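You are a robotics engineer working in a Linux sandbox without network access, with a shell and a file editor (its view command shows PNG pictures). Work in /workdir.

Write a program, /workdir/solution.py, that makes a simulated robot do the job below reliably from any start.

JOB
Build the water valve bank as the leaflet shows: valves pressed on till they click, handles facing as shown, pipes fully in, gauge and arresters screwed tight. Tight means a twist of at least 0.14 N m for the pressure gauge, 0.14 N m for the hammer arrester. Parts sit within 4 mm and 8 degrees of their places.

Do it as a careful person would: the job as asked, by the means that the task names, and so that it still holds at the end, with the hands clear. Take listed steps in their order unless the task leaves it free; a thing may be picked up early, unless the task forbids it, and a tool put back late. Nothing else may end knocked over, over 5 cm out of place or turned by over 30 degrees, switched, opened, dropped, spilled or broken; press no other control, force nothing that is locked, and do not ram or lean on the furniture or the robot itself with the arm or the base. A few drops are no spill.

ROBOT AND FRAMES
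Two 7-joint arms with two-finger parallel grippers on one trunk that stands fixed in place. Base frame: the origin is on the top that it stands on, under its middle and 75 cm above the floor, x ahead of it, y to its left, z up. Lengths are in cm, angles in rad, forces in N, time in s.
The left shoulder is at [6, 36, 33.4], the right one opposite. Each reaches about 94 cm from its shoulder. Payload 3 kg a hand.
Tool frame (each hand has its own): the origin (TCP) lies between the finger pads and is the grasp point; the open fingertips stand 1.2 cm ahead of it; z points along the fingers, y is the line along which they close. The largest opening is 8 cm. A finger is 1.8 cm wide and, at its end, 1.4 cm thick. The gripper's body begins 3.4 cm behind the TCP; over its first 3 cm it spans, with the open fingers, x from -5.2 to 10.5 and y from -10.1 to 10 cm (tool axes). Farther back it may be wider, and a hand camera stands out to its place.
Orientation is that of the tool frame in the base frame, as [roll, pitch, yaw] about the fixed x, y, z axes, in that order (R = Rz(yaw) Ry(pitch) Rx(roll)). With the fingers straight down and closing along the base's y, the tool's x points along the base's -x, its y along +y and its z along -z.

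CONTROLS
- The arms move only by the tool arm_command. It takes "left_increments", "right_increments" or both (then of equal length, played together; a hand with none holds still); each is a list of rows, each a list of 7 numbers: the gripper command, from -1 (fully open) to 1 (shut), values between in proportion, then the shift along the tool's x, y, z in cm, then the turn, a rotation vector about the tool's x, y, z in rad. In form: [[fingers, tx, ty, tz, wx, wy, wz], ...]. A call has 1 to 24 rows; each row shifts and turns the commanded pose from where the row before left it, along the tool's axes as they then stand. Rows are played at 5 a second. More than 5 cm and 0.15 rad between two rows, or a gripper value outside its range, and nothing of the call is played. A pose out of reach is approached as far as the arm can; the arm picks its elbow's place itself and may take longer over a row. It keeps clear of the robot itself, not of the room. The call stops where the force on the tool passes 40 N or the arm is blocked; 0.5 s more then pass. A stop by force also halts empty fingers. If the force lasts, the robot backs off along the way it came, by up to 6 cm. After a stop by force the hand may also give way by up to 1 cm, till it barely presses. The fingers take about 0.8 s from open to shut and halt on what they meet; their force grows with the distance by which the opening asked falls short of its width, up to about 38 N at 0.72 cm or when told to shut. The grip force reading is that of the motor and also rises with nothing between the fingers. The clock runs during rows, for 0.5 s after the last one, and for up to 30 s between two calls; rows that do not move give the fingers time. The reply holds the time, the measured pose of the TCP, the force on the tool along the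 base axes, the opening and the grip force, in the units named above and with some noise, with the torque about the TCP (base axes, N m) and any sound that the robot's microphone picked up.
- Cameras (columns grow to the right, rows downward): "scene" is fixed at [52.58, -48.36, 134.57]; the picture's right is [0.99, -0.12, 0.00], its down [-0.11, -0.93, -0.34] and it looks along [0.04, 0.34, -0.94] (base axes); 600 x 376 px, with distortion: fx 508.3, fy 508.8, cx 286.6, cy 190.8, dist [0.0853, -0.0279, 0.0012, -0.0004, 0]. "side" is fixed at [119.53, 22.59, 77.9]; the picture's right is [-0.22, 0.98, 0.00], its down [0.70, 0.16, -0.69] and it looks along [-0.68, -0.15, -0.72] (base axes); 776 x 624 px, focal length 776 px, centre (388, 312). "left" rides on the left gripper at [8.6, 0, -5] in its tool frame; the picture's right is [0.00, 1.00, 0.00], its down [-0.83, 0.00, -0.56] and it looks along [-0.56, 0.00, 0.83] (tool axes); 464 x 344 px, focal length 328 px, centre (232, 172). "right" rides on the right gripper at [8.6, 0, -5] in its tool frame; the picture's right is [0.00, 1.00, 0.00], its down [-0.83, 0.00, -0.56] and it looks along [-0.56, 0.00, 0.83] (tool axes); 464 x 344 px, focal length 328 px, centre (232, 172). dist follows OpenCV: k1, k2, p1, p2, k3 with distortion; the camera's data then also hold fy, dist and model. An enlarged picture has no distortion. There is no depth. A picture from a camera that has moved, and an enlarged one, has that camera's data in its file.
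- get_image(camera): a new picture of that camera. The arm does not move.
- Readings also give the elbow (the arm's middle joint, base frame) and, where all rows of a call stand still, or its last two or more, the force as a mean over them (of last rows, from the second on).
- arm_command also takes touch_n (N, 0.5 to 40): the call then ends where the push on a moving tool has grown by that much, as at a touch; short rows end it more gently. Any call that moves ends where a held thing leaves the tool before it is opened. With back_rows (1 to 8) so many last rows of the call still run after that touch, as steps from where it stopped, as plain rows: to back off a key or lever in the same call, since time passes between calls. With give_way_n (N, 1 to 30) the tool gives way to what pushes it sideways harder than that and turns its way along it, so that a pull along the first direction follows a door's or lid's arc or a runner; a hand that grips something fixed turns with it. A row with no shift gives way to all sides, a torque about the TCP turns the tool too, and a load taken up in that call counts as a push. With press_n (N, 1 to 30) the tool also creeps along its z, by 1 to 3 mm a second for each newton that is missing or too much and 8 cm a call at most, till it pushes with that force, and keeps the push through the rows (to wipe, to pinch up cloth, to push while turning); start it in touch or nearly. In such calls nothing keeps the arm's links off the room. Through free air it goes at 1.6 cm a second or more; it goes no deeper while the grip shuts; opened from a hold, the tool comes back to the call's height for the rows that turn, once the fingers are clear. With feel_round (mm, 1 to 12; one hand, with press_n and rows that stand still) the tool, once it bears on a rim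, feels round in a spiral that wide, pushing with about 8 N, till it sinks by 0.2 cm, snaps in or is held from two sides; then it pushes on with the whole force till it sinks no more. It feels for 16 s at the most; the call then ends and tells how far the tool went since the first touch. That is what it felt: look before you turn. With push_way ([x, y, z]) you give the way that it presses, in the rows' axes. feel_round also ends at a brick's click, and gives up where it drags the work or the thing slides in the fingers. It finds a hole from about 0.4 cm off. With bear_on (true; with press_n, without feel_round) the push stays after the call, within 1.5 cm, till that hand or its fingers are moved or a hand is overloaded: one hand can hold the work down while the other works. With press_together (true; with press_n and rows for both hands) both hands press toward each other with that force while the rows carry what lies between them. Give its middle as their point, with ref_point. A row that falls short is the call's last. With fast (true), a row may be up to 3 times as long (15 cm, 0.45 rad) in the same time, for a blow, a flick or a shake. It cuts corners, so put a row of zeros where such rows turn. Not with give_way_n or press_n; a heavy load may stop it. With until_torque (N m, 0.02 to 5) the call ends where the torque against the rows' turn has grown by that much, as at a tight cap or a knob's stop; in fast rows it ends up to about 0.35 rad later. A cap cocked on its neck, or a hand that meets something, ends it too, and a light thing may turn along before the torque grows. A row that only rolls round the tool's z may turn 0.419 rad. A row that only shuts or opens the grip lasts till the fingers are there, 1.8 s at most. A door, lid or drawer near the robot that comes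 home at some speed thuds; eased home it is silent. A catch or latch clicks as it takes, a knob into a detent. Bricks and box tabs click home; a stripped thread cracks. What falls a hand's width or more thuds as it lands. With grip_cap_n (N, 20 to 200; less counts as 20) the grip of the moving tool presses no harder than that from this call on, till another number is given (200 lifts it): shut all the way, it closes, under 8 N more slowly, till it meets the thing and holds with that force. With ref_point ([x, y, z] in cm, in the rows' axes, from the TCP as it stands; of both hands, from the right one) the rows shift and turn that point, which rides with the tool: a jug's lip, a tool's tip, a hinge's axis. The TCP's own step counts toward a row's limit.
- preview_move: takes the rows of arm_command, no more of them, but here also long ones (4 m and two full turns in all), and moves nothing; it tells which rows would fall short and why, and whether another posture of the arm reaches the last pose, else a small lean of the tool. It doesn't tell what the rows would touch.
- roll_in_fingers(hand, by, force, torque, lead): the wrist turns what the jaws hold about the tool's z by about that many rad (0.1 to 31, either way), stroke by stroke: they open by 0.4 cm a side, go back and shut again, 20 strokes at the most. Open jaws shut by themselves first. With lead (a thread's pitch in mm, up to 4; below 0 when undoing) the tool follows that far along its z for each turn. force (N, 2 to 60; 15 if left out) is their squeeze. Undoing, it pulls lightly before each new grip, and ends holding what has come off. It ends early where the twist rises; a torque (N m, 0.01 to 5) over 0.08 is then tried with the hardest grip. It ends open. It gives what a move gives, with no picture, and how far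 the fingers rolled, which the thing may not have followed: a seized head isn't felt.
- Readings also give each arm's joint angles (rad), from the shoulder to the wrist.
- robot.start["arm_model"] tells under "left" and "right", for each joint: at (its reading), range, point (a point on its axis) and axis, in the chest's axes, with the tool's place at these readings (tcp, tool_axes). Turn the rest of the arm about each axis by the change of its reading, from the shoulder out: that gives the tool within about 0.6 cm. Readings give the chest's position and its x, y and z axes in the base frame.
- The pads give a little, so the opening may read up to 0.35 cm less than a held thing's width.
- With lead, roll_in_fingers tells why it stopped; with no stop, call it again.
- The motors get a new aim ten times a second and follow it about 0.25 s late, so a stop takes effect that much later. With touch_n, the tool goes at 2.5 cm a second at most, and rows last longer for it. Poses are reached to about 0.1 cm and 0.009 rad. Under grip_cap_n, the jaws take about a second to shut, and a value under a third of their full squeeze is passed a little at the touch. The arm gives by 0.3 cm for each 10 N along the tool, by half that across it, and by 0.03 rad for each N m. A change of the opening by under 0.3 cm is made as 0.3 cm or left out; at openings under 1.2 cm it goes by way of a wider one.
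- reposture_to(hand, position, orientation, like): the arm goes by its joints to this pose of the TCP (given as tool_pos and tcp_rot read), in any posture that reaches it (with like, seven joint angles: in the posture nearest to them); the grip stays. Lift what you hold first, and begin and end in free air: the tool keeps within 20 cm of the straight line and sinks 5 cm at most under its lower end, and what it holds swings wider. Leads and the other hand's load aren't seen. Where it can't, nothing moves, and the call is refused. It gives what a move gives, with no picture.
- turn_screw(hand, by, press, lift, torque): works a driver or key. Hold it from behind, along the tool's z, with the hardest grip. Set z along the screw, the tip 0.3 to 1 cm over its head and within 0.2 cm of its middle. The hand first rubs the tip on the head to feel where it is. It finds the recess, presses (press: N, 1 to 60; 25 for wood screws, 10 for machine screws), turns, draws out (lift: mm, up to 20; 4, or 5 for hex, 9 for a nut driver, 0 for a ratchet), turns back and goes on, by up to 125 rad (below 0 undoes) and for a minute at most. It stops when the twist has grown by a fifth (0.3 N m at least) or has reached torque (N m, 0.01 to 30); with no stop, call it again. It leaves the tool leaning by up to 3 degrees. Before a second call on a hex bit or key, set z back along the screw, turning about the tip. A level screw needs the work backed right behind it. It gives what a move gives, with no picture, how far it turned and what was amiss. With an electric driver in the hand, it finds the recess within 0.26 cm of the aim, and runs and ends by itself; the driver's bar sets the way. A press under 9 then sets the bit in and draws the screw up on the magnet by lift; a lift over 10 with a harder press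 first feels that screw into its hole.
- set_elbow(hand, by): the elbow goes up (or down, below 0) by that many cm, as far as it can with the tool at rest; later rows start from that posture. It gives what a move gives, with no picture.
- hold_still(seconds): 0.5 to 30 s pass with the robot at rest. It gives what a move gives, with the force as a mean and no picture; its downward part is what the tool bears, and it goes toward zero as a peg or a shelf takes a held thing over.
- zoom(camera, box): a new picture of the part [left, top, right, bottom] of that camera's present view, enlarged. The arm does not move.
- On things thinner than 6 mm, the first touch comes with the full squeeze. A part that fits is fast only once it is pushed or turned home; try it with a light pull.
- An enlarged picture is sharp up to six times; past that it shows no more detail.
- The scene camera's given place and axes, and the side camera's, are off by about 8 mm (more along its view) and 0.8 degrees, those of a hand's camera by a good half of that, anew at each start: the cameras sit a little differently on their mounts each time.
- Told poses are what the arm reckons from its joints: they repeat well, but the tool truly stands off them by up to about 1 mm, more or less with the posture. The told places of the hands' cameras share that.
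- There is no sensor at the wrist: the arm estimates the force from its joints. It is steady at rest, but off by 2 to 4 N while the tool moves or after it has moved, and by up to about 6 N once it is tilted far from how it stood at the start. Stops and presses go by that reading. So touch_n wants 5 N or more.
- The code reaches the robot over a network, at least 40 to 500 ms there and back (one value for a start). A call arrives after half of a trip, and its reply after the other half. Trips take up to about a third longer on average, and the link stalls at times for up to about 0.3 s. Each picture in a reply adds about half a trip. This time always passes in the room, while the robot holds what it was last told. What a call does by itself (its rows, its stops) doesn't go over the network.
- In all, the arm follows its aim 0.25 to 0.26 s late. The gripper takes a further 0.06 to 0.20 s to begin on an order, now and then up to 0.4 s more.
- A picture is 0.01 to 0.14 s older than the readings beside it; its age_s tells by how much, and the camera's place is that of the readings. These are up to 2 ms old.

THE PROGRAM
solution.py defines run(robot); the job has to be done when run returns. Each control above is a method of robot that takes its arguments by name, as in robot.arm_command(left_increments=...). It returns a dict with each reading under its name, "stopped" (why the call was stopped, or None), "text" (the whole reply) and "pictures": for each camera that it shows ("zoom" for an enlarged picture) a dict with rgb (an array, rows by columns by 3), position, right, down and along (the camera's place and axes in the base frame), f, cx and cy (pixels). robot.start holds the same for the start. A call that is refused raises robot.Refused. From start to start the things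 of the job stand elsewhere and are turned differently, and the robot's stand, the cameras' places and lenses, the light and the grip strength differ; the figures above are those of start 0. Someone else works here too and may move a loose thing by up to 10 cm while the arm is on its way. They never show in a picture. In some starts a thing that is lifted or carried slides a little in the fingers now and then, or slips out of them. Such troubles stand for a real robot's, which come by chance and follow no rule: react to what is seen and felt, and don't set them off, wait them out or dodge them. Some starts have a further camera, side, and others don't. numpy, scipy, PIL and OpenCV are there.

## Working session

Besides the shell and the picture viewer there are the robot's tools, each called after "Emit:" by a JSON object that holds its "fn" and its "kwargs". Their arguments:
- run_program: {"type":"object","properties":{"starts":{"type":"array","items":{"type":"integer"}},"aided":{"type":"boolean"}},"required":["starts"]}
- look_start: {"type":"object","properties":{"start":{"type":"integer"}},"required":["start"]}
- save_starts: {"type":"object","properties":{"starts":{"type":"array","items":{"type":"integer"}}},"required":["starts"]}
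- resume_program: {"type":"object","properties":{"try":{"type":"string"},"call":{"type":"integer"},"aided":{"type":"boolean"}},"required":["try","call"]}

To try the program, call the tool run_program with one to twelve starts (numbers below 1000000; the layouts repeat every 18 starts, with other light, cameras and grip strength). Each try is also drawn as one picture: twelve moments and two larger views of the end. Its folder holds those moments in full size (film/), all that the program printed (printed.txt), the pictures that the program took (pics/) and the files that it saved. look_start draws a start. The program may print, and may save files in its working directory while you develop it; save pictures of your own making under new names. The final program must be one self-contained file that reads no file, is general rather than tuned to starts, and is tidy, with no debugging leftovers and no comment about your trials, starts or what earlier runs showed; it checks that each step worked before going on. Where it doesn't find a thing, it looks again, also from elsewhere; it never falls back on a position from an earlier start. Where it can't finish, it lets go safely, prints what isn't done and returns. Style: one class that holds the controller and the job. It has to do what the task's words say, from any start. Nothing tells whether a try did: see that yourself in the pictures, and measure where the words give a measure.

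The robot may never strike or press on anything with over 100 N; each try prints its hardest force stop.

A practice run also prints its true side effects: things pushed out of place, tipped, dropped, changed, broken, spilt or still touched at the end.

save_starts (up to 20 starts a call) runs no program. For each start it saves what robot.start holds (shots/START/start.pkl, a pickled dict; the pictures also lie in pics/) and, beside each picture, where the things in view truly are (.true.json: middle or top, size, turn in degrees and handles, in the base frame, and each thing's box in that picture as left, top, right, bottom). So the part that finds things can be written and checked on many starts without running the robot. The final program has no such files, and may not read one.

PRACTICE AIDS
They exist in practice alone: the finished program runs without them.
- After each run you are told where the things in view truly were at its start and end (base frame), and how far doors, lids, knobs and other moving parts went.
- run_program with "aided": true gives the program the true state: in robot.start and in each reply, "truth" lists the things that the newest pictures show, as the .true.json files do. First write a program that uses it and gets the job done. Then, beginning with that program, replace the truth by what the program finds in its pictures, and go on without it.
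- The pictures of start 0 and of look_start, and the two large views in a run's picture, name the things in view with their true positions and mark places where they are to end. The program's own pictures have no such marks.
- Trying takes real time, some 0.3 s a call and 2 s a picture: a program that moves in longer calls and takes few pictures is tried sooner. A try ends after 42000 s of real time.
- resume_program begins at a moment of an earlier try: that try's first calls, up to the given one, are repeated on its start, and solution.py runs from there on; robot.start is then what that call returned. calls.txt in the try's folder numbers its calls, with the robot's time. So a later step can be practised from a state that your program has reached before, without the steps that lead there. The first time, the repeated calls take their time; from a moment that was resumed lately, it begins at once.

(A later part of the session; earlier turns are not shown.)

View /workdir/runs/015_start0/film.png

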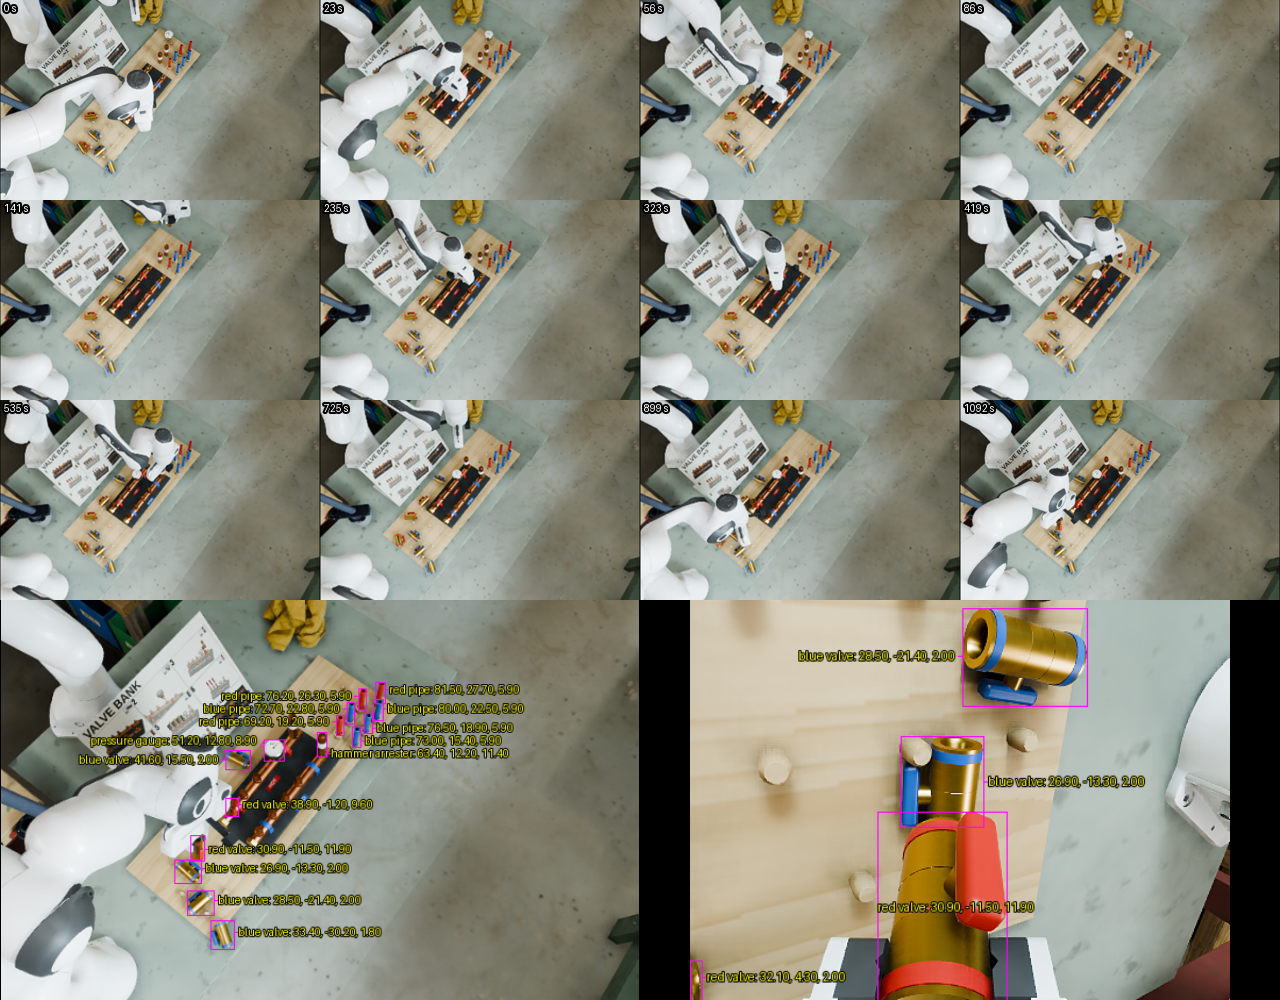

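```bash
cd /workdir && wc -l src/*.py && cat mk.sh && cat src/00_head.py src/10_geometry.py src/20_models.py
```

```text
   16 src/00_head.py
  180 src/10_geometry.py
  164 src/20_models.py
  275 src/30_vision.py
  236 src/35_search.py
  113 src/40_arm.py
  190 src/50_control.py
  173 src/60_looking.py
  194 src/70_handling.py
  145 src/80_joining.py
 1686 total
#!/bin/bash
cd /workdir; cat src/*.py "$@" > solution.py; python3 -c "import time; t=time.time(); import solution; print('import ok',round(time.time()-t,1))"
"""Builds the water valve bank with two arms, in the order of its leaflet.

Everything is found by matching shape models to the pictures. The hand cameras are calibrated on
the manifold, lying parts are stood up by passing them from hand to hand, and every joint is
checked by feel and by sight before the next one is begun. Lengths are in cm, angles in rad.
"""
import itertools
import math
from collections import namedtuple
from types import SimpleNamespace

import cv2
import numpy as np
from scipy.spatial import ConvexHull
from scipy.spatial.transform import Rotation

# ---------------------------------------------------------------- poses

X, Y, Z = np.eye(3)


def unit(v):
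    v = np.asarray(v, float)
    return v / max(np.linalg.norm(v), 1e-12)


def rot(vector):
    return cv2.Rodrigues(np.array(vector, float))[0]


def rotvec(matrix):
    return Rotation.from_matrix(matrix[..., :3, :3]).as_rotvec()


def frame(place=(0, 0, 0), axes=None):
    pose = np.eye(4)
    pose[:3, 3] = place
    if axes is not None:
        pose[:3, :3] = axes
    return pose


def turned(vector):
    return frame(axes=rot(vector))


def raised(pose, height):
    return frame(height * Z) @ pose


def backed(pose, distance):
    return pose @ frame(-distance * Z)


def inverse(pose):
    return frame(-pose[:3, 3] @ pose[:3, :3], pose[:3, :3].T)


def apply(pose, points):
    """The points carried by one pose, or by each of a stack of poses."""
    shift = pose[:3, 3] if pose.ndim == 2 else pose[:, None, :3, 3]
    return np.asarray(points, float) @ np.swapaxes(pose[..., :3, :3], -1, -2) + shift


def nudged(pose, step):
    """The pose after a small shift and turn along its own axes."""
    return pose @ frame(step[:3], rot(step[3:]))


def axes_from(z, x):
    z = unit(z)
    x = unit(x - z * (z @ x))
    return np.column_stack([x, np.cross(z, x), z])


def heading(angle):
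    return np.array([math.cos(angle), math.sin(angle), 0.0])


def angle_between(a, b):
    return math.acos(float(np.clip(unit(a) @ unit(b), -1, 1)))


def gap(a, b):
    """Distance and angle between two poses."""
    return np.linalg.norm(a[:3, 3] - b[:3, 3]), np.linalg.norm(rotvec(a[:3, :3].T @ b[:3, :3]))


def between(a, b, share):
    turn = rotvec(a[:3, :3].T @ b[:3, :3])
    return frame(a[:3, 3] + share * (b[:3, 3] - a[:3, 3]), a[:3, :3] @ rot(share * turn))


def around(count):
    return np.arange(count) * 2 * math.pi / count


# ---------------------------------------------------------------- shapes, made of convex solids

NOTHING, BLUE, RED, DARK, WHITE, BRASS, COPPER, STEEL, BEVEL, WOOD, PLAIN = range(11)
Solid = namedtuple("Solid", "tone corners normals offsets middle radius")
Skin = namedtuple("Skin", "points normals tones")


def body(shape, pose=None, **more):
    return SimpleNamespace(shape=shape, pose=np.eye(4) if pose is None else pose, **more)


def without(things, *left_out):
    return [thing for thing in things if not any(thing is other for other in left_out)]


def solid(tone, points):
    hull = ConvexHull(points)
    planes = np.unique(hull.equations.round(5), axis=0)
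    corners = np.asarray(points, float)[hull.vertices]
    middle = (corners.min(0) + corners.max(0)) / 2
    return Solid(tone, corners, planes[:, :3], -planes[:, 3], middle,
                 np.linalg.norm(corners - middle, axis=1).max())


def moved(shape, pose):
    return [solid(piece.tone, apply(pose, piece.corners)) for piece in shape]


def block(tone, xs, ys, zs, bevel=0.0):
    low, high = np.array([xs, ys, zs], float).T
    signs = np.array(list(itertools.product((-1, 1), repeat=3)))
    insets = bevel * np.array([[0, 1, 1], [1, 0, 1], [1, 1, 0], [.3, .3, 1], [.3, 1, .3], [1, .3, .3]])
    return solid(tone, np.vstack([(low + high) / 2 + signs * ((high - low) / 2 - i) for i in insets]))


def loft(*levels):
    """A plain solid through rectangles, each given as (z, xs, ys)."""
    return solid(PLAIN, [(x, y, z) for z, xs, ys in levels for x in xs for y in ys])


def lathe(tone, profile, at=(0, 0, 0), axis=Z, sides=24, phase=0.0):
    """A convex solid of revolution; the profile lists (height, radius)."""
    angles = phase + around(sides)
    grow = 1.0 if sides == 6 else 2 / (1 + math.cos(math.pi / sides))
    points = np.vstack([np.column_stack([r * grow * np.cos(angles), r * grow * np.sin(angles),
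                                         np.full(sides, h)]) for h, r in profile])
    return solid(tone, apply(frame(at, axes_from(axis, Y if abs(axis[0]) > 0.9 else X)), points))


def rod(tone, low, high, radius, **where):
    return lathe(tone, [(low, radius), (high, radius)], **where)


def capsule(radius, *centres):
    ways = [unit(way) for way in itertools.product((-1, 0, 1), repeat=3) if any(way)]
    return solid(PLAIN, [centre + radius * way for centre in centres for way in ways])


def corners_of(shape):
    return np.vstack([piece.corners for piece in shape])


def outside(piece, points):
    """How far at least each point is from the solid; negative inside it."""
    return (points @ piece.normals.T - piece.offsets).max(-1)


def skin(shape, spacing):
    """Evenly spread points on the outer surface of a shape."""
    found = []
    for piece in shape:
        hull = ConvexHull(piece.corners)
        points, normals = [], []
        for triangle, plane in zip(piece.corners[hull.simplices], hull.equations):
            count = math.ceil(np.linalg.norm(triangle - np.roll(triangle, 1, 0), axis=1).max() / spacing)
            i, j = np.triu_indices(count + 1)
            points.append(np.column_stack([i, j - i, count - j]) @ triangle / count)
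            normals.append(np.tile(plane[:3], (len(i), 1)))
        points, normals = np.vstack(points), np.vstack(normals)
        keep = np.unique(np.round(points / spacing + normals), axis=0, return_index=True)[1]
        for other in without(shape, piece):
            keep = keep[outside(other, points[keep] + 0.01 * normals[keep]) > 0]
        found.append((points[keep], normals[keep], np.full(len(keep), piece.tone)))
    return Skin(*map(np.concatenate, zip(*found)))


def clearance(points, bodies, enough):
    """The least distance from the points to the bodies, as far as it is under `enough`."""
    least = enough
    for thing in (thing for thing in bodies if thing.shape):
        local, corners = apply(inverse(thing.pose), points), corners_of(thing.shape)
        local = local[((local > corners.min(0) - least) & (local < corners.max(0) + least)).all(1)]
        for piece in thing.shape if len(local) else ():
            near = local[((local - piece.middle) ** 2).sum(1) < (piece.radius + max(least, 0)) ** 2]
            if len(near):
                least = min(least, outside(piece, near).min())
    return least


# ---------------------------------------------------------------- the kit
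# The manifold's frame: x along the bars toward the end studs, y from COLD to HOT, z up from the table.

BOARD_TOP, PLATE_TOP, SEAT_HEIGHT, PIPE_HEIGHT = 0.9, 2.17, 6.5, 10.2
BARS = {RED: 4.65, BLUE: -4.65}
PORTS = {RED: (-13.55, -8.03, -2.5), BLUE: (-13.55, -8.03, -2.5, 3.02)}
GAUGE_STUD, END_STUD = 5.25, 13.3


def manifold_shape():
    shape = [block(DARK, (-17.25, 17.25), (-8.5, 8.5), (BOARD_TOP, PLATE_TOP), 0.2)]
    for tone, y in BARS.items():
        bar = dict(at=(0, y, 4.25), axis=X)
        shape += [block(tone, (-2.55, 2.55), (y - 3.68, y - 2.2), (2.0, PLATE_TOP + 0.02)),
                  rod(COPPER, -15.8, 15.76, 1.38, **bar), rod(BRASS, -16.92, -15.8, 1.68, sides=6, **bar)]
        for x in (-10.79, 9.27):
            shape += [block(tone, (x - 0.72, x + 0.72), (y - 1.92, y + 1.92), (1.8, 4.53), 0.15),
                      rod(tone, x - 0.67, x + 0.67, 1.5, **bar)]
        for x in PORTS[tone]:
            shape += [rod(COPPER, 4.25, SEAT_HEIGHT, 1.14, at=(x, y, 0)),
                      lathe(COPPER, [(SEAT_HEIGHT, 0.74), (8.33, 0.74), (8.68, 0.6)], at=(x, y, 0))]
        for x in (END_STUD, GAUGE_STUD) if tone == RED else (END_STUD,):
            shape += [rod(BRASS, 5.1, SEAT_HEIGHT, 1.18, at=(x, y, 0), sides=6, phase=math.pi / 6),
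                      rod(BRASS, SEAT_HEIGHT, 7.68, 0.54, at=(x, y, 0))]
    return shape


def rack_shape():
    pegs = [*itertools.product((-22.5, -29.25, -36.05), (-6.72, 1.32)), (-26.2, 9.05),
            (35.1, 4.8), (22.3, 3.45), (27.9, 3.45)]
    collars = [*itertools.product((22.5, 27.5, 32.5), (-8.25, -2.87)), (37.2, -5.6)]
    return ([rod(WOOD, BOARD_TOP, 2.55, 0.68, at=(x, y, 0), sides=12) for x, y in pegs]
            + [rod(WOOD, BOARD_TOP, 2.9, 1.4, at=(x, y, 0), sides=12) for x, y in collars])


def valve_shape(tone):
    return [block(tone, (1.96, 2.77), (-0.49, 0.49), (1.23, 4.77), 0.22), rod(tone, 0.18, 0.7, 1.4),
            rod(tone, 5.3, 5.82, 1.4), rod(BRASS, 0, 6, 1.34), rod(STEEL, -0.01, 6.01, 0.9, sides=16),
            rod(BRASS, 1.2, 2.0, 0.43, at=3 * Z, axis=X, sides=12)]


def pipe_shape(tone):
    return [lathe(tone, [(0.01, 0.6), (0.15, 0.74), (9.85, 0.74), (9.99, 0.6)]), rod(DARK, 0, 10, 0.45, sides=16)]


def gauge_shape():
    return [rod(WHITE, 4.7, 4.88, 2.34, sides=32), rod(BRASS, 0, 1.4, 1.2), rod(DARK, -0.01, 1, 0.6, sides=12),
            rod(BRASS, 1.4, 2.53, 0.69, sides=12), rod(STEEL, 2.52, 2.6, 2.24, sides=32),
            lathe(BEVEL, [(2.53, 2.24), (2.85, 2.5)], sides=32), rod(STEEL, 2.85, 4.5, 2.5, sides=32),
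            lathe(BEVEL, [(4.5, 2.5), (4.87, 2.34)], sides=32)]


def arrester_shape():
    return [rod(WHITE, 4.6, 7.1, 1.24), rod(BRASS, 0, 1.2, 1.17),
            lathe(COPPER, [(1.2, 0.92), (2.3, 1.18), (8.88, 1.18), (9.6, 0.9), (9.7, 0.4)])]


Rest = namedtuple("Rest", "pose headings key anchors usual")


def resting(shape, turns, headings, anchors, usual=False):
    """How the shape, turned in that order, rests on the level z = 0.

    With it go the number of headings to try, and the solids whose tone gives it away in a picture.
    """
    pose = np.eye(4)
    for turn in turns:
        pose = turned(turn) @ pose
    return Rest(raised(pose, -apply(pose, corners_of(shape))[:, 2].min()), headings, shape[anchors[0]].tone,
                [shape[k].middle for k in anchors], usual)


def pattern(name, shape, rests, **more):
    """What it takes to find a shape in a picture."""
    size = np.ptp(corners_of(shape), axis=0).max()
    return SimpleNamespace(name=name, shape=shape, skin=skin(shape, max(0.45, size / 35)), rests=rests, **more)


QUARTER = math.pi / 2
MOUNT, PASS, SHIFT = range(3)
Grasp = namedtuple("Grasp", "pose width use cost")


def grasps(use, width, heights, spins, pitches=around(24), depths=(0, 0.35, 0.7), offset=0.0):
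    """Tool poses in a part's frame: closing across its axis, pitched away from it, stopping short by a depth.

    They serve to MOUNT the part, to PASS it to the other hand, or just to SHIFT it to a better place.
    """
    return [Grasp(frame(height * Z + math.copysign(offset, math.cos(spin)) * heading(spin), rot((spin - QUARTER) * Z))
                  @ backed(turned((math.pi + pitch) * Y), depth), width, use, 2 * use + depth + 0.3 * k)
            for (k, height), spin, pitch, depth in itertools.product(enumerate(heights), spins, pitches, depths)]


def passing(width, heights, spins, **more):
    """Grasps that leave the part's top to the other hand, with the camera on the far side."""
    return [grasp for grasp in grasps(PASS, width, heights, spins, around(24)[4:21], **more) if grasp.pose[2, 0] < 0.01]


def round_grasps(width, top, low, low_width):
    return (grasps(MOUNT, width, [top], around(24), [0], (0, 0.5)) + passing(low_width, [low], around(24))
            + grasps(SHIFT, width, [top], around(24), [-0.17, -0.1, 0.1, 0.17, *around(24)], (0, 0.5)))


def valve_grasps():
    def sides(spin, *offsets):
        return [spin + half + sign * offset for half in (0, math.pi) for offset in offsets for sign in (-1, 1)]

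    beside = sides(QUARTER, 0.1, 0.3, 0.5)
    by_ends = [Grasp(frame(3 * Z, axes_from(heading(angle), heading(angle - side * QUARTER))) @ frame(-depth * Z),
                     6.0, SHIFT, 4 + depth) for angle in around(24) for side in (-1, 1) for depth in (0, 0.35)]
    handle_in_view = [grasp._replace(cost=0.5 * (grasp.pose[0, 0] < 0))
                      for grasp in grasps(MOUNT, 2.7, [5.4], beside, [0], [0])]
    return (handle_in_view + by_ends + grasps(SHIFT, 2.7, [5.0], beside, depths=[0])
            + passing(4.15, (2.0, 2.5, 3.0), [0, math.pi] + sides(0, 0.3), depths=(0, 0.3), offset=0.7)
            + passing(2.7, (2.0, 2.5, 3.0), sides(QUARTER, 0.1, 0.35, 0.6, 0.85)))


def part(name, shape, rests, holds, entry, threaded=False, handle=False):
    """A kind of part; `entry` is how high above its seat it stands when it only just meets its mate."""
    length = corners_of(shape)[:, 2].max()
    flips = [np.eye(4)] if threaded else [np.eye(4), frame(length * Z, rot(math.pi * X))]
    return pattern(name, shape, [resting(shape, *rest) for rest in rests], middle=length / 2 * Z,
                   core=np.linspace(0.15, 0.85, 6)[:, None] * length * Z, length=length, flips=flips,
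                   grasps=holds, entry=entry, threaded=threaded, handle=handle)


COLOUR_NAMES = {RED: "red", BLUE: "blue"}
STANDING, LYING = ((), 1, [0], True), ([QUARTER * X], 48, [0])
VALVES = {tone: part(f"{colour} valve", valve_shape(tone), [((), 18, [0, 2], True), ([QUARTER * X, 0.3 * Y], 24, [0, 1], True)],
                     valve_grasps(), 2.18, handle=True) for tone, colour in COLOUR_NAMES.items()}
PIPES = {tone: part(f"{colour} pipe", pipe_shape(tone), [STANDING, LYING], round_grasps(1.5, 8.3, 4.5, 1.5), 2.3)
         for tone, colour in COLOUR_NAMES.items()}
GAUGE = part("gauge", gauge_shape(), [STANDING, ([math.pi * X], 1, [1]), ([1.08 * X], 24, [0]), ([QUARTER * X], 24, [0]),
                                      ([QUARTER * X], 24, [1])], round_grasps(5.0, 3.8, 0.7, 2.2), 1.18, threaded=True)
ARRESTER = part("arrester", arrester_shape(), [STANDING, LYING], round_grasps(2.4, 8.0, 4.2, 2.4), 1.18, threaded=True)
KINDS = [GAUGE, ARRESTER, *VALVES.values(), *PIPES.values()]

Seat = namedtuple("Seat", "name kind pose")


def leaflet_steps():
    """Every part's place on the manifold, in the leaflet's order. All handles point to the COLD side."""
    def seat(kind, where, x, tone, height=SEAT_HEIGHT):
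        return Seat(f"{kind.name} {where}", kind, frame((x, BARS[tone], height), rot(-QUARTER * Z)))

    steps = [seat(GAUGE, "on the HOT bar", GAUGE_STUD, RED), seat(ARRESTER, "on the HOT bar", END_STUD, RED),
             seat(ARRESTER, "on the COLD bar", END_STUD, BLUE)]
    for kinds, height in ((VALVES, SEAT_HEIGHT), (PIPES, PIPE_HEIGHT)):
        steps += [seat(kinds[tone], f"at port {k + 1}", x, tone, height)
                  for tone in (RED, BLUE) for k, x in enumerate(PORTS[tone])]
    return steps


STEPS = leaflet_steps()
BOARD = [block(WOOD, (-40, 40), (-11.5, 17.4), (0, BOARD_TOP))]
RACK = rack_shape()
MANIFOLD = pattern("manifold", manifold_shape(), [Rest(np.eye(4), 90, RED, [(0, 1.71, PLATE_TOP)], True)])
LEAFLET = [loft((0, (-21.5, 21.5), (0, 17)), (26, (-21.5, 21.5), (14.8, 17)), (28, (-20, 20), (16, 16.5)))]
BEHIND_BOARD = [loft((0, (-32, 24), (21.5, 45)), (28, (-32, 24), (35, 45)))]
TABLE = [block(PLAIN, (-60, 140), (-110, 110), (-5, 0))]


UNSEEN_TABLE = [block(PLAIN, (18, 110), (-45, 60), (0, 28))]
UNSEEN_PARTS = [block(PLAIN, (-45, 45), (-16, 20), (0, 11))]
```

```bash
cd /workdir && cat src/30_vision.py src/35_search.py
```

```text
# ---------------------------------------------------------------- pictures

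TINTS = {BLUE: ((-168, -158, -135, -125), (0.23, 0.4)), RED: ((-14, -5, 12, 19), (0.18, 0.36)),
         COPPER: ((13, 19, 29, 34), (0.25, 0.45)), BRASS: ((30, 35, 50, 58), (0.5, 0.68))}
TRUST = {BLUE: 1.0, RED: 1.0, WHITE: 0.8, DARK: 0.5, BRASS: 0.4, COPPER: 0.4}
WOOD_TINT = np.log([1.15, 1.0, 0.79])


def view_of(picture, mount, screens=()):
    """A picture with its camera.

    `mount` corrects the told place of the camera in all its pictures, `station` in this one alone.
    `screens` are bodies that may hide things.
    """
    rgb = np.asarray(picture["rgb"], np.float32) * getattr(mount, "gain", np.float32(1))
    told = frame(picture["position"], axes_from(picture["along"], np.array(picture["right"], float)))
    return SimpleNamespace(rgb=rgb, size=np.array(rgb.shape[1::-1]), f=float(picture["f"]), told=told,
                           centre=np.array([picture["cx"], picture["cy"]]) - 0.5,
                           mount=mount, station=body([]), screens=list(screens))


def camera_pose(view):
    return view.told @ view.mount.pose @ view.station.pose


def project(view, points):
    local = apply(inverse(camera_pose(view)), points)
    return view.centre + view.f * local[..., :2] / np.maximum(local[..., 2:], 0.1)


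def rays_of(view, pixels):
    """The camera's place, and the way from it through each pixel."""
    pose, flat = camera_pose(view), (np.asarray(pixels, float) - view.centre) / view.f
    return pose[:3, 3], np.concatenate([flat, np.ones_like(flat[..., :1])], -1) @ pose[:3, :3].T


def in_picture(view, pixels, border=0):
    return ((pixels >= border) & (pixels <= view.size - 1 - border)).all(-1)


def sampled(image, pixels):
    where = np.asarray(pixels, np.float32)
    return cv2.remap(image, where[..., 0], where[..., 1], cv2.INTER_LINEAR, borderMode=cv2.BORDER_REPLICATE)


def scale_at(view, point):
    """Pixels per cm."""
    return view.f / max(apply(inverse(camera_pose(view)), point)[2], 1.0)


def ramp(value, low, high):
    return np.clip((value - low) / (high - low), 0, 1)


def likeness(rgb, tone):
    """How much each colour looks like the tone, from 0 to about 1."""
    r, g, b = rgb[..., 0], rgb[..., 1], rgb[..., 2]
    top, least = np.maximum(np.maximum(r, g), b), np.minimum(np.minimum(r, g), b)
    vivid = (top - least) / (top + 12)
    if tone == DARK:
        return ramp(top, 125, 85) * ramp(np.abs(r - b), 34, 20)
    if tone == WHITE:
        greenish = np.maximum(g - (r + b) / 2, 0)
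        return ramp(vivid, 0.26, 0.15) * (0.45 * ramp(top, 80, 130) + 0.75 * ramp(least - 4 * greenish, 120, 200))
    hue = np.degrees(np.arctan2(1.732 * (g - b), 2 * r - g - b))
    hues, vividness = TINTS[tone]
    if tone == BRASS:
        vivid = vivid + 0.03 * (hue - 37)
    return np.interp(hue, hues, (0, 1, 1, 0)).astype(np.float32) * ramp(vivid, *vividness) * ramp(top, 18, 42)


def cast(view, bodies, pixels):
    """Depth, body number and tone that each pixel would show."""
    eye, rays = rays_of(view, np.reshape(pixels, (-1, 2)))
    lengths = np.linalg.norm(rays, axis=1)
    axis = unit((rays / lengths[:, None]).mean(0))
    spread = math.acos(min((rays @ axis / lengths).min(), 1))
    depth = np.full(len(rays), np.inf)
    owner, tone = np.full(len(rays), -1), np.zeros(len(rays), int)
    for number, thing in enumerate(bodies):
        start, centre, ways = apply(inverse(thing.pose), eye), axis @ thing.pose[:3, :3], rays @ thing.pose[:3, :3]
        for piece in thing.shape:
            toward = piece.middle - start
            distance = math.sqrt(toward @ toward)
            cone = math.asin(piece.radius / distance) if distance > piece.radius else math.pi
            if cone + spread < math.pi and centre @ toward < distance * math.cos(cone + spread):
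                continue
            near = np.flatnonzero(ways @ toward >= distance * math.cos(cone) * lengths)
            slope = (piece.normals @ ways[near].T).astype(np.float32)
            slope[slope == 0] = 1e-9
            steps = (piece.offsets - piece.normals @ start).astype(np.float32)[:, None] / slope
            enter = np.where(slope < 0, steps, -np.inf).max(0)
            hit = (enter < np.where(slope > 0, steps, np.inf).min(0)) & (enter > 0) & (enter < depth[near])
            near = near[hit]
            depth[near], owner[near], tone[near] = enter[hit], number, piece.tone
    return depth, owner, tone


def pixel_grid(view, thing, count):
    """About that many pixels, spread over the thing's part of the picture."""
    corners = project(view, apply(thing.pose, corners_of(thing.shape)))
    low, high = np.maximum(corners.min(0) - 4, 1), np.minimum(corners.max(0) + 4, view.size - 2)
    if (high - low).min() < 6:
        return None
    stride = max(math.sqrt((high - low).prod() / count), 1.0)
    return np.stack(np.meshgrid(*(np.arange(a, b, stride) for a, b in zip(low, high))), -1)


def balance(views, board, others):
    """Colour gains that take the cast out of these views of the board; its sheen is left alone."""
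    colours = []
    for view in views:
        if (grid := pixel_grid(view, board, 1500)) is not None:
            colours.append(sampled(view.rgb, grid).reshape(-1, 3)[cast(view, [board, *others, *view.screens], grid)[1] == 0])
    if sum(map(len, colours)) < 100:
        return np.ones(3, np.float32)
    tint = np.log(np.median(np.vstack(colours), 0) + 1)
    tint = tint - tint[1] - WOOD_TINT
    tint -= 0.6 * (tint @ unit(WOOD_TINT)) * unit(WOOD_TINT)
    return np.exp(tint.mean() - tint).astype(np.float32)


Edges = namedtuple("Edges", "points normals inner outer")


def expected_edges(view, thing, others):
    """Points on the visible borders between the thing's tones, and along its outline."""
    grid = pixel_grid(view, thing, 9000 if len(thing.shape) > 10 else 1500)
    if grid is None:
        return None
    bodies = [thing, *others, *view.screens]

    def labels(pixels):
        depth, owner, tone = cast(view, bodies, pixels)
        return (owner * 16 + tone).reshape(pixels.shape[:-1]), depth.reshape(pixels.shape[:-1])

    label = labels(grid)[0]
    own = (label >= 0) & (label < 16)
    pairs = [(np.s_[:, :-1], np.s_[:, 1:]), (np.s_[:-1], np.s_[1:])]
    cuts = [(label[p] != label[q]) & (own[p] | own[q]) for p, q in pairs]
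    a, b, first = (np.concatenate([source[pair[end]][cut] for pair, cut in zip(pairs, cuts)])
                   for source, end in ((grid, 0), (grid, 1), (label, 0)))
    if len(a) < 8:
        return None
    for _ in range(5):
        half = (a + b) / 2
        same = (labels(half)[0] == first)[:, None]
        a, b = np.where(same, half, a), np.where(same, b, half)
    (label_a, label_b), (depth_a, depth_b) = labels(np.stack([a, b]))
    swap = depth_b < depth_a
    inner, outer = np.where(swap, label_b, label_a), np.where(swap, label_a, label_b)
    spots = (a + b) / 2
    circle = np.column_stack([np.cos(around(12)), np.sin(around(12))])
    nearby = labels(spots[:, None] + 1.3 * circle)[0]
    inside = nearby == inner[:, None]
    normals = -(inside @ circle)
    crossing = (outer >= 16) & (np.maximum(depth_a, depth_b) < np.minimum(depth_a, depth_b) + 0.05)
    keep = ((inner >= 0) & (inner < 16) & ~crossing & (np.abs(inside.sum(1) - 6) <= 1)
            & (inside | (nearby == outer[:, None])).all(1) & (np.linalg.norm(normals, axis=1) > 3))
    if keep.sum() < 6:
        return None
    eye, rays = rays_of(view, spots[keep])
    points = apply(inverse(thing.pose), eye + rays * np.minimum(depth_a, depth_b)[keep, None])
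    return Edges(points, normals[keep] / np.linalg.norm(normals[keep], axis=1)[:, None],
                 inner[keep], np.where(outer[keep] < 0, NOTHING, outer[keep] % 16))


def strongest_changes(colours, offsets, span):
    """Where the colour changes most along each row, for surfaces that mirror and have no tone to go by."""
    change = np.linalg.norm(colours[:, 2:] - colours[:, :-2], axis=2) / (colours[:, 1:-1].mean(2) + 60)
    places, rows = offsets[2:-2], np.arange(len(colours))
    peaks = (change[:, 1:-1] >= np.maximum(change[:, 2:], change[:, :-2])) & (np.abs(places) <= span)
    best = np.argmax(np.minimum(change[:, 1:-1], 0.45) * peaks * np.exp(-0.7 * (places / span) ** 2), 1)
    before, peak, after = (change[rows, best + k] for k in range(3))
    between_pixels = np.clip((after - before) / (4 * peak - 2 * (before + after) + 1e-6), -0.5, 0.5)
    return places[best] + between_pixels, 0.7 * ramp(peak, 0.06, 0.24) * peaks[rows, best]


def measured_edges(view, thing, edges, span):
    """Where each expected edge is found along its normal, in pixels, and how clear it is."""
    spots = project(view, apply(thing.pose, edges.points))
    side = 3
    offsets = np.arange(-span - side - 1, span + side + 2)
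    colours = sampled(view.rgb, spots[:, None] + offsets[:, None] * edges.normals[:, None])
    leaning, trust = np.zeros(colours.shape[:2]), np.zeros(len(spots))
    for tone, worth in TRUST.items():
        for tones, sign in ((edges.inner, 1), (edges.outer, -1)):
            rows = (tones == tone) & (edges.inner != edges.outer)
            if rows.any():
                leaning[rows] += sign * worth * likeness(colours[rows], tone)
                trust[rows] += worth
    total = np.cumsum(leaning, 1)
    drop = (2 * total[:, side:-side] - total[:, :-2 * side] - total[:, 2 * side:]) / side
    places = offsets[side:-side] + 0.5
    best = np.argmax(drop * np.exp(-0.35 * (places / span) ** 2), 1)
    rows = np.arange(len(spots))
    clear = drop[rows, best] / np.maximum(trust, 0.1)
    window = colours[rows[:, None], best[:, None] + 1 + np.arange(2 * side)]
    contrast = window[:, 0] - window[:, -1]
    share = np.einsum("nkc,nc->nk", window - window[:, -1:], contrast) / ((contrast ** 2).sum(1)[:, None] + 1)
    found = places[best] + np.clip(np.clip(share, 0, 1).sum(1) - side, -1.5, 1.5)
    clear = ramp(clear, 0.25, 0.6)
    mirrors = (np.isin(edges.inner, (STEEL, BEVEL, BRASS, COPPER)) | (edges.outer == BEVEL)) & (clear < 0.3)
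    if mirrors.any():
        found[mirrors], clear[mirrors] = strongest_changes(colours[mirrors], offsets, span)
        trust[mirrors] = 0.3
    usable = in_picture(view, spots + found[:, None] * edges.normals, side)
    return found, np.minimum(trust, 1) * usable, clear


def slopes(view, thing, edges):
    """Pixel motion along the edge normals for a nudge of the thing and for a nudge of the camera."""
    relative = inverse(camera_pose(view)) @ thing.pose
    local = apply(relative, edges.points)
    along = np.column_stack([edges.normals, -(edges.normals * local[:, :2]).sum(1) / local[:, 2]])
    along *= view.f / local[:, 2:]
    in_thing = along @ relative[:3, :3]
    return np.hstack([in_thing, np.cross(edges.points, in_thing)]), -np.hstack([along, np.cross(local, along)])


def freedom(thing, shift, turn, axes=None, pivot=(0, 0, 0)):
    """Lets a fit move a body or camera from where it is: by about so much along and about the axes.

    The axes are the thing's own unless given; the turns are about the pivot, in its own frame.
    """
    to_axes = np.eye(3) if axes is None else axes[:3, :3].T @ thing.pose[:3, :3]
    motion = np.block([[to_axes, -to_axes @ np.cross(pivot, -np.eye(3))], [np.zeros((3, 3)), to_axes]])
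    motion /= np.concatenate([np.broadcast_to(shift, 3), np.broadcast_to(turn, 3)])[:, None]
    return thing, thing.pose.copy(), motion.T @ motion


def fit(thing, views, others, free, spans=(0.8, 0.4, 0.2, 0.12)):
    """Moves whatever is free till the thing's edges lie on those in the pictures.

    Edges are sought within each of the spans in turn. Returns the share of them found in place.
    """
    slots = {id(item): np.s_[6 * k:6 * k + 6] for k, (item, _, _) in enumerate(free)}
    size, matched = 6 * len(free), 0.0
    for span in spans:
        sightings = [(view, edges) for view in views if (edges := expected_edges(view, thing, others))]
        if not sightings:
            return 0.0
        for _ in range(2):
            equations = []
            for view, edges in sightings:
                scale = scale_at(view, apply(thing.pose, edges.points.mean(0)))
                reach = int(np.clip(span * scale, 2, 40))
                found, trust, clear = measured_edges(view, thing, edges, reach)
                rows = np.zeros((len(found), size))
                by_thing, by_camera = slopes(view, thing, edges)
                for item, slope in ((thing, by_thing), (view.mount, by_camera), (view.station, by_camera)):
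                    if id(item) in slots:
                        rows[:, slots[id(item)]] = slope
                noise = 0.4 + 0.012 * scale + 0.12 * reach
                weights = trust * clear * min(1.0, 25 / max(trust @ clear, 1))
                equations.append((rows / noise, found / noise, weights, trust, clear > 0.3,
                                  np.full(len(found), (1.0 + 0.05 * scale) / noise)))
            rows, misses, weights, trust, seen, limits = map(np.concatenate, zip(*equations))
            prior, pull = np.zeros((size, size)), np.zeros(size)
            for item, pose, information in free:
                back, slot = inverse(item.pose) @ pose, slots[id(item)]
                prior[slot, slot] = information
                pull[slot] = information @ np.concatenate([back[:3, 3], rotvec(back)])
            robust = weights
            for _ in range(5):
                step = np.linalg.solve(prior + (rows.T * robust) @ rows, pull + (rows.T * robust) @ misses)
                robust = weights / (1 + ((misses - rows @ step) / 1.5) ** 2)
            for item, _, _ in free:
                item.pose = nudged(item.pose, step[slots[id(item)]])
            matched = trust @ (seen & (np.abs(misses - rows @ step) < limits)) / max(trust.sum(), 50)
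        if matched < 0.25:
            break
    return matched


def tone_map(view, tone, blur):
    """Where the picture shows the tone; a bright bevel shows as a sharp change of colour."""
    if tone == BEVEL:
        contrast = cv2.morphologyEx(view.rgb, cv2.MORPH_GRADIENT, np.ones((3, 3)))
        return cv2.GaussianBlur(ramp(contrast.max(2) / (view.rgb.mean(2) + 60), 0.1, 0.35), (0, 0), blur)
    return cv2.GaussianBlur(likeness(view.rgb, tone), (0, 0), blur)


def key_pixels(view, key, spacing):
    """Pixels that show the key tone, about `spacing` apart."""
    peaks = cv2.dilate(tone_map(view, key, 0.7), np.ones((spacing, spacing)))[::spacing, ::spacing]
    return np.argwhere(peaks > (0.65 if key == WHITE else 0.5))[:, ::-1] * float(spacing)


def on_level(view, pixels, heights):
    eye, rays = rays_of(view, pixels)
    return eye + rays * ((heights - eye[2]) / np.minimum(rays[:, 2], -1e-3))[:, None]


def guesses(view, kind, rest, pixels, blur, bank=None):
    """Resting poses that put an anchor of the kind on one of the pixels, with their scores, best first.

    A pose scores where the faces it turns to the camera show their tones, and loses where the key
    tone goes on past its outline. Without a bank, the ground is the table.
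    """
    points, normals, tones = kind.skin
    shuffled = np.random.default_rng(0).permutation(len(points))
    groups = [(tone, worth, shuffled[tones[shuffled] == tone][:90])
              for tone, worth in {**TRUST, BEVEL: 0.5}.items() if (tones == tone).sum() > 8]
    maps = {tone: tone_map(view, tone, blur) for tone, _, _ in groups}
    rim = shuffled[tones[shuffled] == rest.key]
    eye, total, found = camera_pose(view)[:3, 3], sum(worth for _, worth, _ in groups), []

    def shown(tone, places, weights):
        spots = project(view, places)
        values = np.where(in_picture(view, spots), sampled(maps[tone], spots), 0.3)
        return (values * weights).sum(1) / (weights.sum(1) + 0.5)

    for anchor in rest.anchors:
        heights = np.full(len(pixels), apply(rest.pose, anchor)[2])
        if bank is not None:
            heights += ground_under(bank, on_level(view, pixels, heights + BOARD_TOP))
        spots = on_level(view, pixels, heights)
        toward = (eye - spots) / np.linalg.norm(eye - spots, axis=1)[:, None]
        for angle in around(rest.headings):
            axes = rot(angle * Z) @ rest.pose[:3, :3]
            offsets, ways = (points - anchor) @ axes.T, normals @ axes.T
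            score = np.zeros(len(spots))
            for tone, worth, chosen in groups:
                chosen = chosen[(ways[chosen] @ toward.T).max(1) > 0.2]
                if len(chosen):
                    score += worth / total * shown(tone, spots[:, None] + offsets[chosen],
                                                   np.maximum(toward @ ways[chosen].T, 0))
            edge = rim[np.abs(ways[rim] @ toward.T).min(1) < 0.4][:40]
            if len(edge):
                score -= 0.6 * shown(rest.key, spots[:, None] + offsets[edge] + 0.6 * ways[edge],
                                     np.abs(toward @ ways[edge].T) < 0.4)
            found += [(score[k], frame(spots[k] - axes @ anchor, axes), pixels[k])
                      for k in np.argsort(-score)[:25 + 600 // rest.headings] if score[k] > 0.1]
    return sorted(found, key=lambda guess: -guess[0])


def ground_under(bank, points, inset=0.0):
    """Height of the table, the board or the manifold's plate below each point."""
    local, heights = apply(inverse(bank.pose), points) * (1, 1, 0), np.zeros(len(points))
    for piece, top in ((BOARD[0], BOARD_TOP), (MANIFOLD.shape[0], PLATE_TOP)):
        heights[outside(piece, local + piece.middle[2] * Z) < -inset] = top
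    return heights


def level_freedom(thing):
    return freedom(thing, (3, 3, 0.001), (1e-4, 1e-4, 0.1))


def part_freedom(thing, shift, turn, axes, pivot):
    """Like `freedom`, but a round part keeps its spin, which no picture shows."""
    _, pose, information = freedom(thing, shift, turn, axes, pivot)
    information[5, 5] += 0 if thing.kind.handle else 1e6
    return thing, pose, information


def copy_of(thing, turn=0.0):
    return body(thing.shape, thing.pose @ turned(turn * Z), kind=thing.kind)


def middle_of(thing):
    return apply(thing.pose, thing.kind.middle)


def upright(thing):
    return abs(thing.pose[2, 2]) > 0.99


def headroom(thing, bank):
    """How far the part is above the ground; negative if it would be sunk into it."""
    points = apply(thing.pose, thing.kind.skin.points[::2])
    return (points[:, 2] - ground_under(bank, points, 0.4)).min()


def settle(thing, views, bank, others, spans=(0.8, 0.4, 0.2, 0.12), height=0.25):
    """Fits a resting part to the views. A standing one is put right on the ground."""
    middle = thing.kind.middle
    if not upright(thing):
        free = part_freedom(thing, (1.5, 1.5, height), (0.25, 0.25, 0.4), np.eye(4), middle)
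        return fit(thing, views, others, [free], spans) * (abs(thing.pose[2, 2]) < 0.75)
    for stage in (spans[:1], spans[1:]) if spans[1:] else (spans,):
        level = ground_under(bank, middle_of(thing)[None])[0]
        thing.pose = raised(thing.pose, level + middle[2] - middle_of(thing)[2])
        match = fit(thing, views, others, [part_freedom(thing, (1.5, 1.5, 0.01), (0.002, 0.002, 0.4), np.eye(4), middle)], stage)
        if match < 0.25:
            break
    return match


def agreement(thing, views, others):
    """The area on which the views bear out the part's key tone, less that on which they don't."""
    total, key = 0.0, thing.kind.rests[0].key
    for view in views:
        if (grid := pixel_grid(view, thing, 700)) is not None:
            _, owner, tone = cast(view, [thing, *others, *view.screens], grid)
            shown = likeness(sampled(view.rgb, grid), key).ravel()[(owner == 0) & (tone == key)]
            total += (2 * shown - 1).sum() * ((grid[1, 1, 0] - grid[0, 0, 0]) / scale_at(view, middle_of(thing))) ** 2
    return total


def in_sight(view, thing, others):
    """The share of the part's length that the view shows."""
    spots = project(view, apply(thing.pose, thing.kind.core))
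    return (in_picture(view, spots, 6) & (cast(view, [thing, *others, *view.screens], spots)[1] == 0)).mean()


def overlaps(thing, others):
    return clearance(apply(thing.pose, thing.kind.core), others, 0.3) < 0.2


def unexplained(view, key, pixels, known, margin):
    """Which of the pixels lie clear of the screens and of the key tone on known things."""
    halo = margin * np.array([(0, 0), (1, 0), (-1, 0), (0, 1), (0, -1)])
    _, owner, tone = cast(view, view.screens + known, pixels[:, None] + halo)
    return ~((tone == key) | (tone == COPPER) & (key == BRASS) | ((tone == PLAIN) & (owner < len(view.screens)))).reshape(-1, 5).any(1)


def hints_in(view, kind, rest, bank, known, tries=5):
    """Likely parts of the kind, resting that way, that the view shows besides the known things."""
    scale = min(scale_at(view, on_level(view, view.size[None] / 2, np.zeros(1))[0]), 25)
    pixels = key_pixels(view, rest.key, max(2, round(0.45 * scale)))
    spots = apply(inverse(bank.pose), on_level(view, pixels, np.full(len(pixels), 2.0)))
    pixels = pixels[(np.abs(spots[:, :2] - (0, 8)) < (60, 32)).all(1)]
    if len(pixels):
        pixels = pixels[unexplained(view, rest.key, pixels, known, 0.35 * scale)]
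    tried, found = [], []
    for _, pose, pixel in guesses(view, kind, rest, pixels, max(0.7, 0.15 * scale), bank) if len(pixels) else ():
        ends, thing = apply(pose, [kind.middle, rest.anchors[0]]), body(kind.shape, pose, kind=kind)
        if len(tried) == tries + len(found):
            break
        if (any(np.abs(ends - other).max() < 1.3 and abs(pose[:3, 2] @ axis) > 0.9 for other, axis in tried)
                or cast(view, found, pixel)[1][0] >= 0 or clearance(apply(pose, kind.core), known, 0) < -0.4
                or in_sight(view, thing, known) < 0.45):
            continue
        tried.append((ends, pose[:3, 2]))
        thing.match = settle(thing, [view], bank, known + found)
        if thing.match > 0.5 and not overlaps(thing, known + found):
            found.append(thing)
    return found


def confirmed(thing, views, bank, others):
    """A copy of the part fitted to all views that show it; one view alone counts for less."""
    views = [view for view in views if in_sight(view, thing, others) > 0.45]
    height = 0.5 if len(views) > 1 else 0.25
    best = copy_of(thing)
    best.match = settle(best, views, bank, others, height=height)
    if thing.kind.handle and best.match > 0.4:
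        def merit(other):
            return agreement(other, views, others) + 4 * min(headroom(other, bank) + 0.3, 0)

        rolled = max((copy_of(best, roll) for roll in around(20)), key=merit)
        if gap(rolled.pose, best.pose)[1] > 0.1:
            rolled.match = settle(rolled, views, bank, others, height=height)
            best = max(best, rolled, key=lambda other: merit(other) + 5 * other.match)
    best.match -= 0.12 * (len(views) < 2) + 0.4 * max(-0.4 - headroom(best, bank), 0)
    return best


def new_parts(views, kinds, usual, bank, known):
    """Parts that the views agree on besides the known things, resting in their usual ways or not."""
    found, doubtful = [], []

    def weigh(hints, enough):
        for hint in sorted(hints, key=lambda thing: -thing.match):
            if hint.match > 0.45 and not overlaps(hint, found):
                thing = confirmed(hint, views, bank, known + found)
                if not overlaps(thing, known + found):
                    (found if thing.match > enough else doubtful).append(thing)

    for view, kind in itertools.product(views, kinds):
        for rest in kind.rests[::-1]:
            if rest.usual == usual:
                weigh(hints_in(view, kind, rest, bank, known + found), 0.76)
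    weigh(list(doubtful), 0.6)
    return sorted(found, key=lambda thing: -thing.match)


def manifold_in(view):
    """The manifold's pose as the view shows it, or None."""
    scale = scale_at(view, on_level(view, view.size[None] / 2, np.zeros(1))[0])
    pixels = key_pixels(view, RED, max(2, round(0.5 * scale)))[:6000]
    if not len(pixels):
        return None
    for _, pose, _ in guesses(view, MANIFOLD, MANIFOLD.rests[0], pixels, max(1.5, 0.4 * scale))[:3]:
        bank = body(MANIFOLD.shape, pose)
        match = fit(bank, [view], [], [level_freedom(bank), freedom(view.station, 0.9, 0.015)], (2, 1, 0.5))
        view.station.pose = np.eye(4)
        if match > 0.55:
            return bank.pose
    return None


def leaflet_in(view, bank):
    """The leaflet, sought behind the board as the outline with the whitest inside; and how clear it is."""
    along, up = np.linspace(-20, 20, 21), np.linspace(1, 30, 16)
    rim = [(x, height, 0, way) for x in along for height, way in ((0, 1), (31, -1))]
    rim = np.array(rim + [(side * 21.3, height, -side, 0) for height in up for side in (-1, 1)])
    sheet = np.array([X, (0, 0.5, 0.866)])
    white = cv2.GaussianBlur(likeness(view.rgb, WHITE), (0, 0), 1.0)
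    best = (0.0, None)
    for angle, y in itertools.product(np.arange(-0.6, 0.6, 0.03), np.arange(18, 36, 0.6)):
        poses = np.array([bank.pose @ frame((x, y, 0), rot(angle * Z)) for x in np.arange(-16, 16, 0.8)])
        inner, outer = (project(view, apply(poses, (rim[:, :2] + step * rim[:, 2:]) @ sheet)) for step in (0.6, -0.6))
        seen = in_picture(view, inner) & in_picture(view, outer)
        contrast = np.clip(sampled(white, inner) - sampled(white, outer), -0.1, 0.4) * np.minimum(sampled(white, inner), 1)
        scores = (contrast * seen).sum(1) / (seen.sum(1) + 15)
        best = max(best, (scores.max(), poses[scores.argmax()]), key=lambda guess: guess[0])
    return best
```

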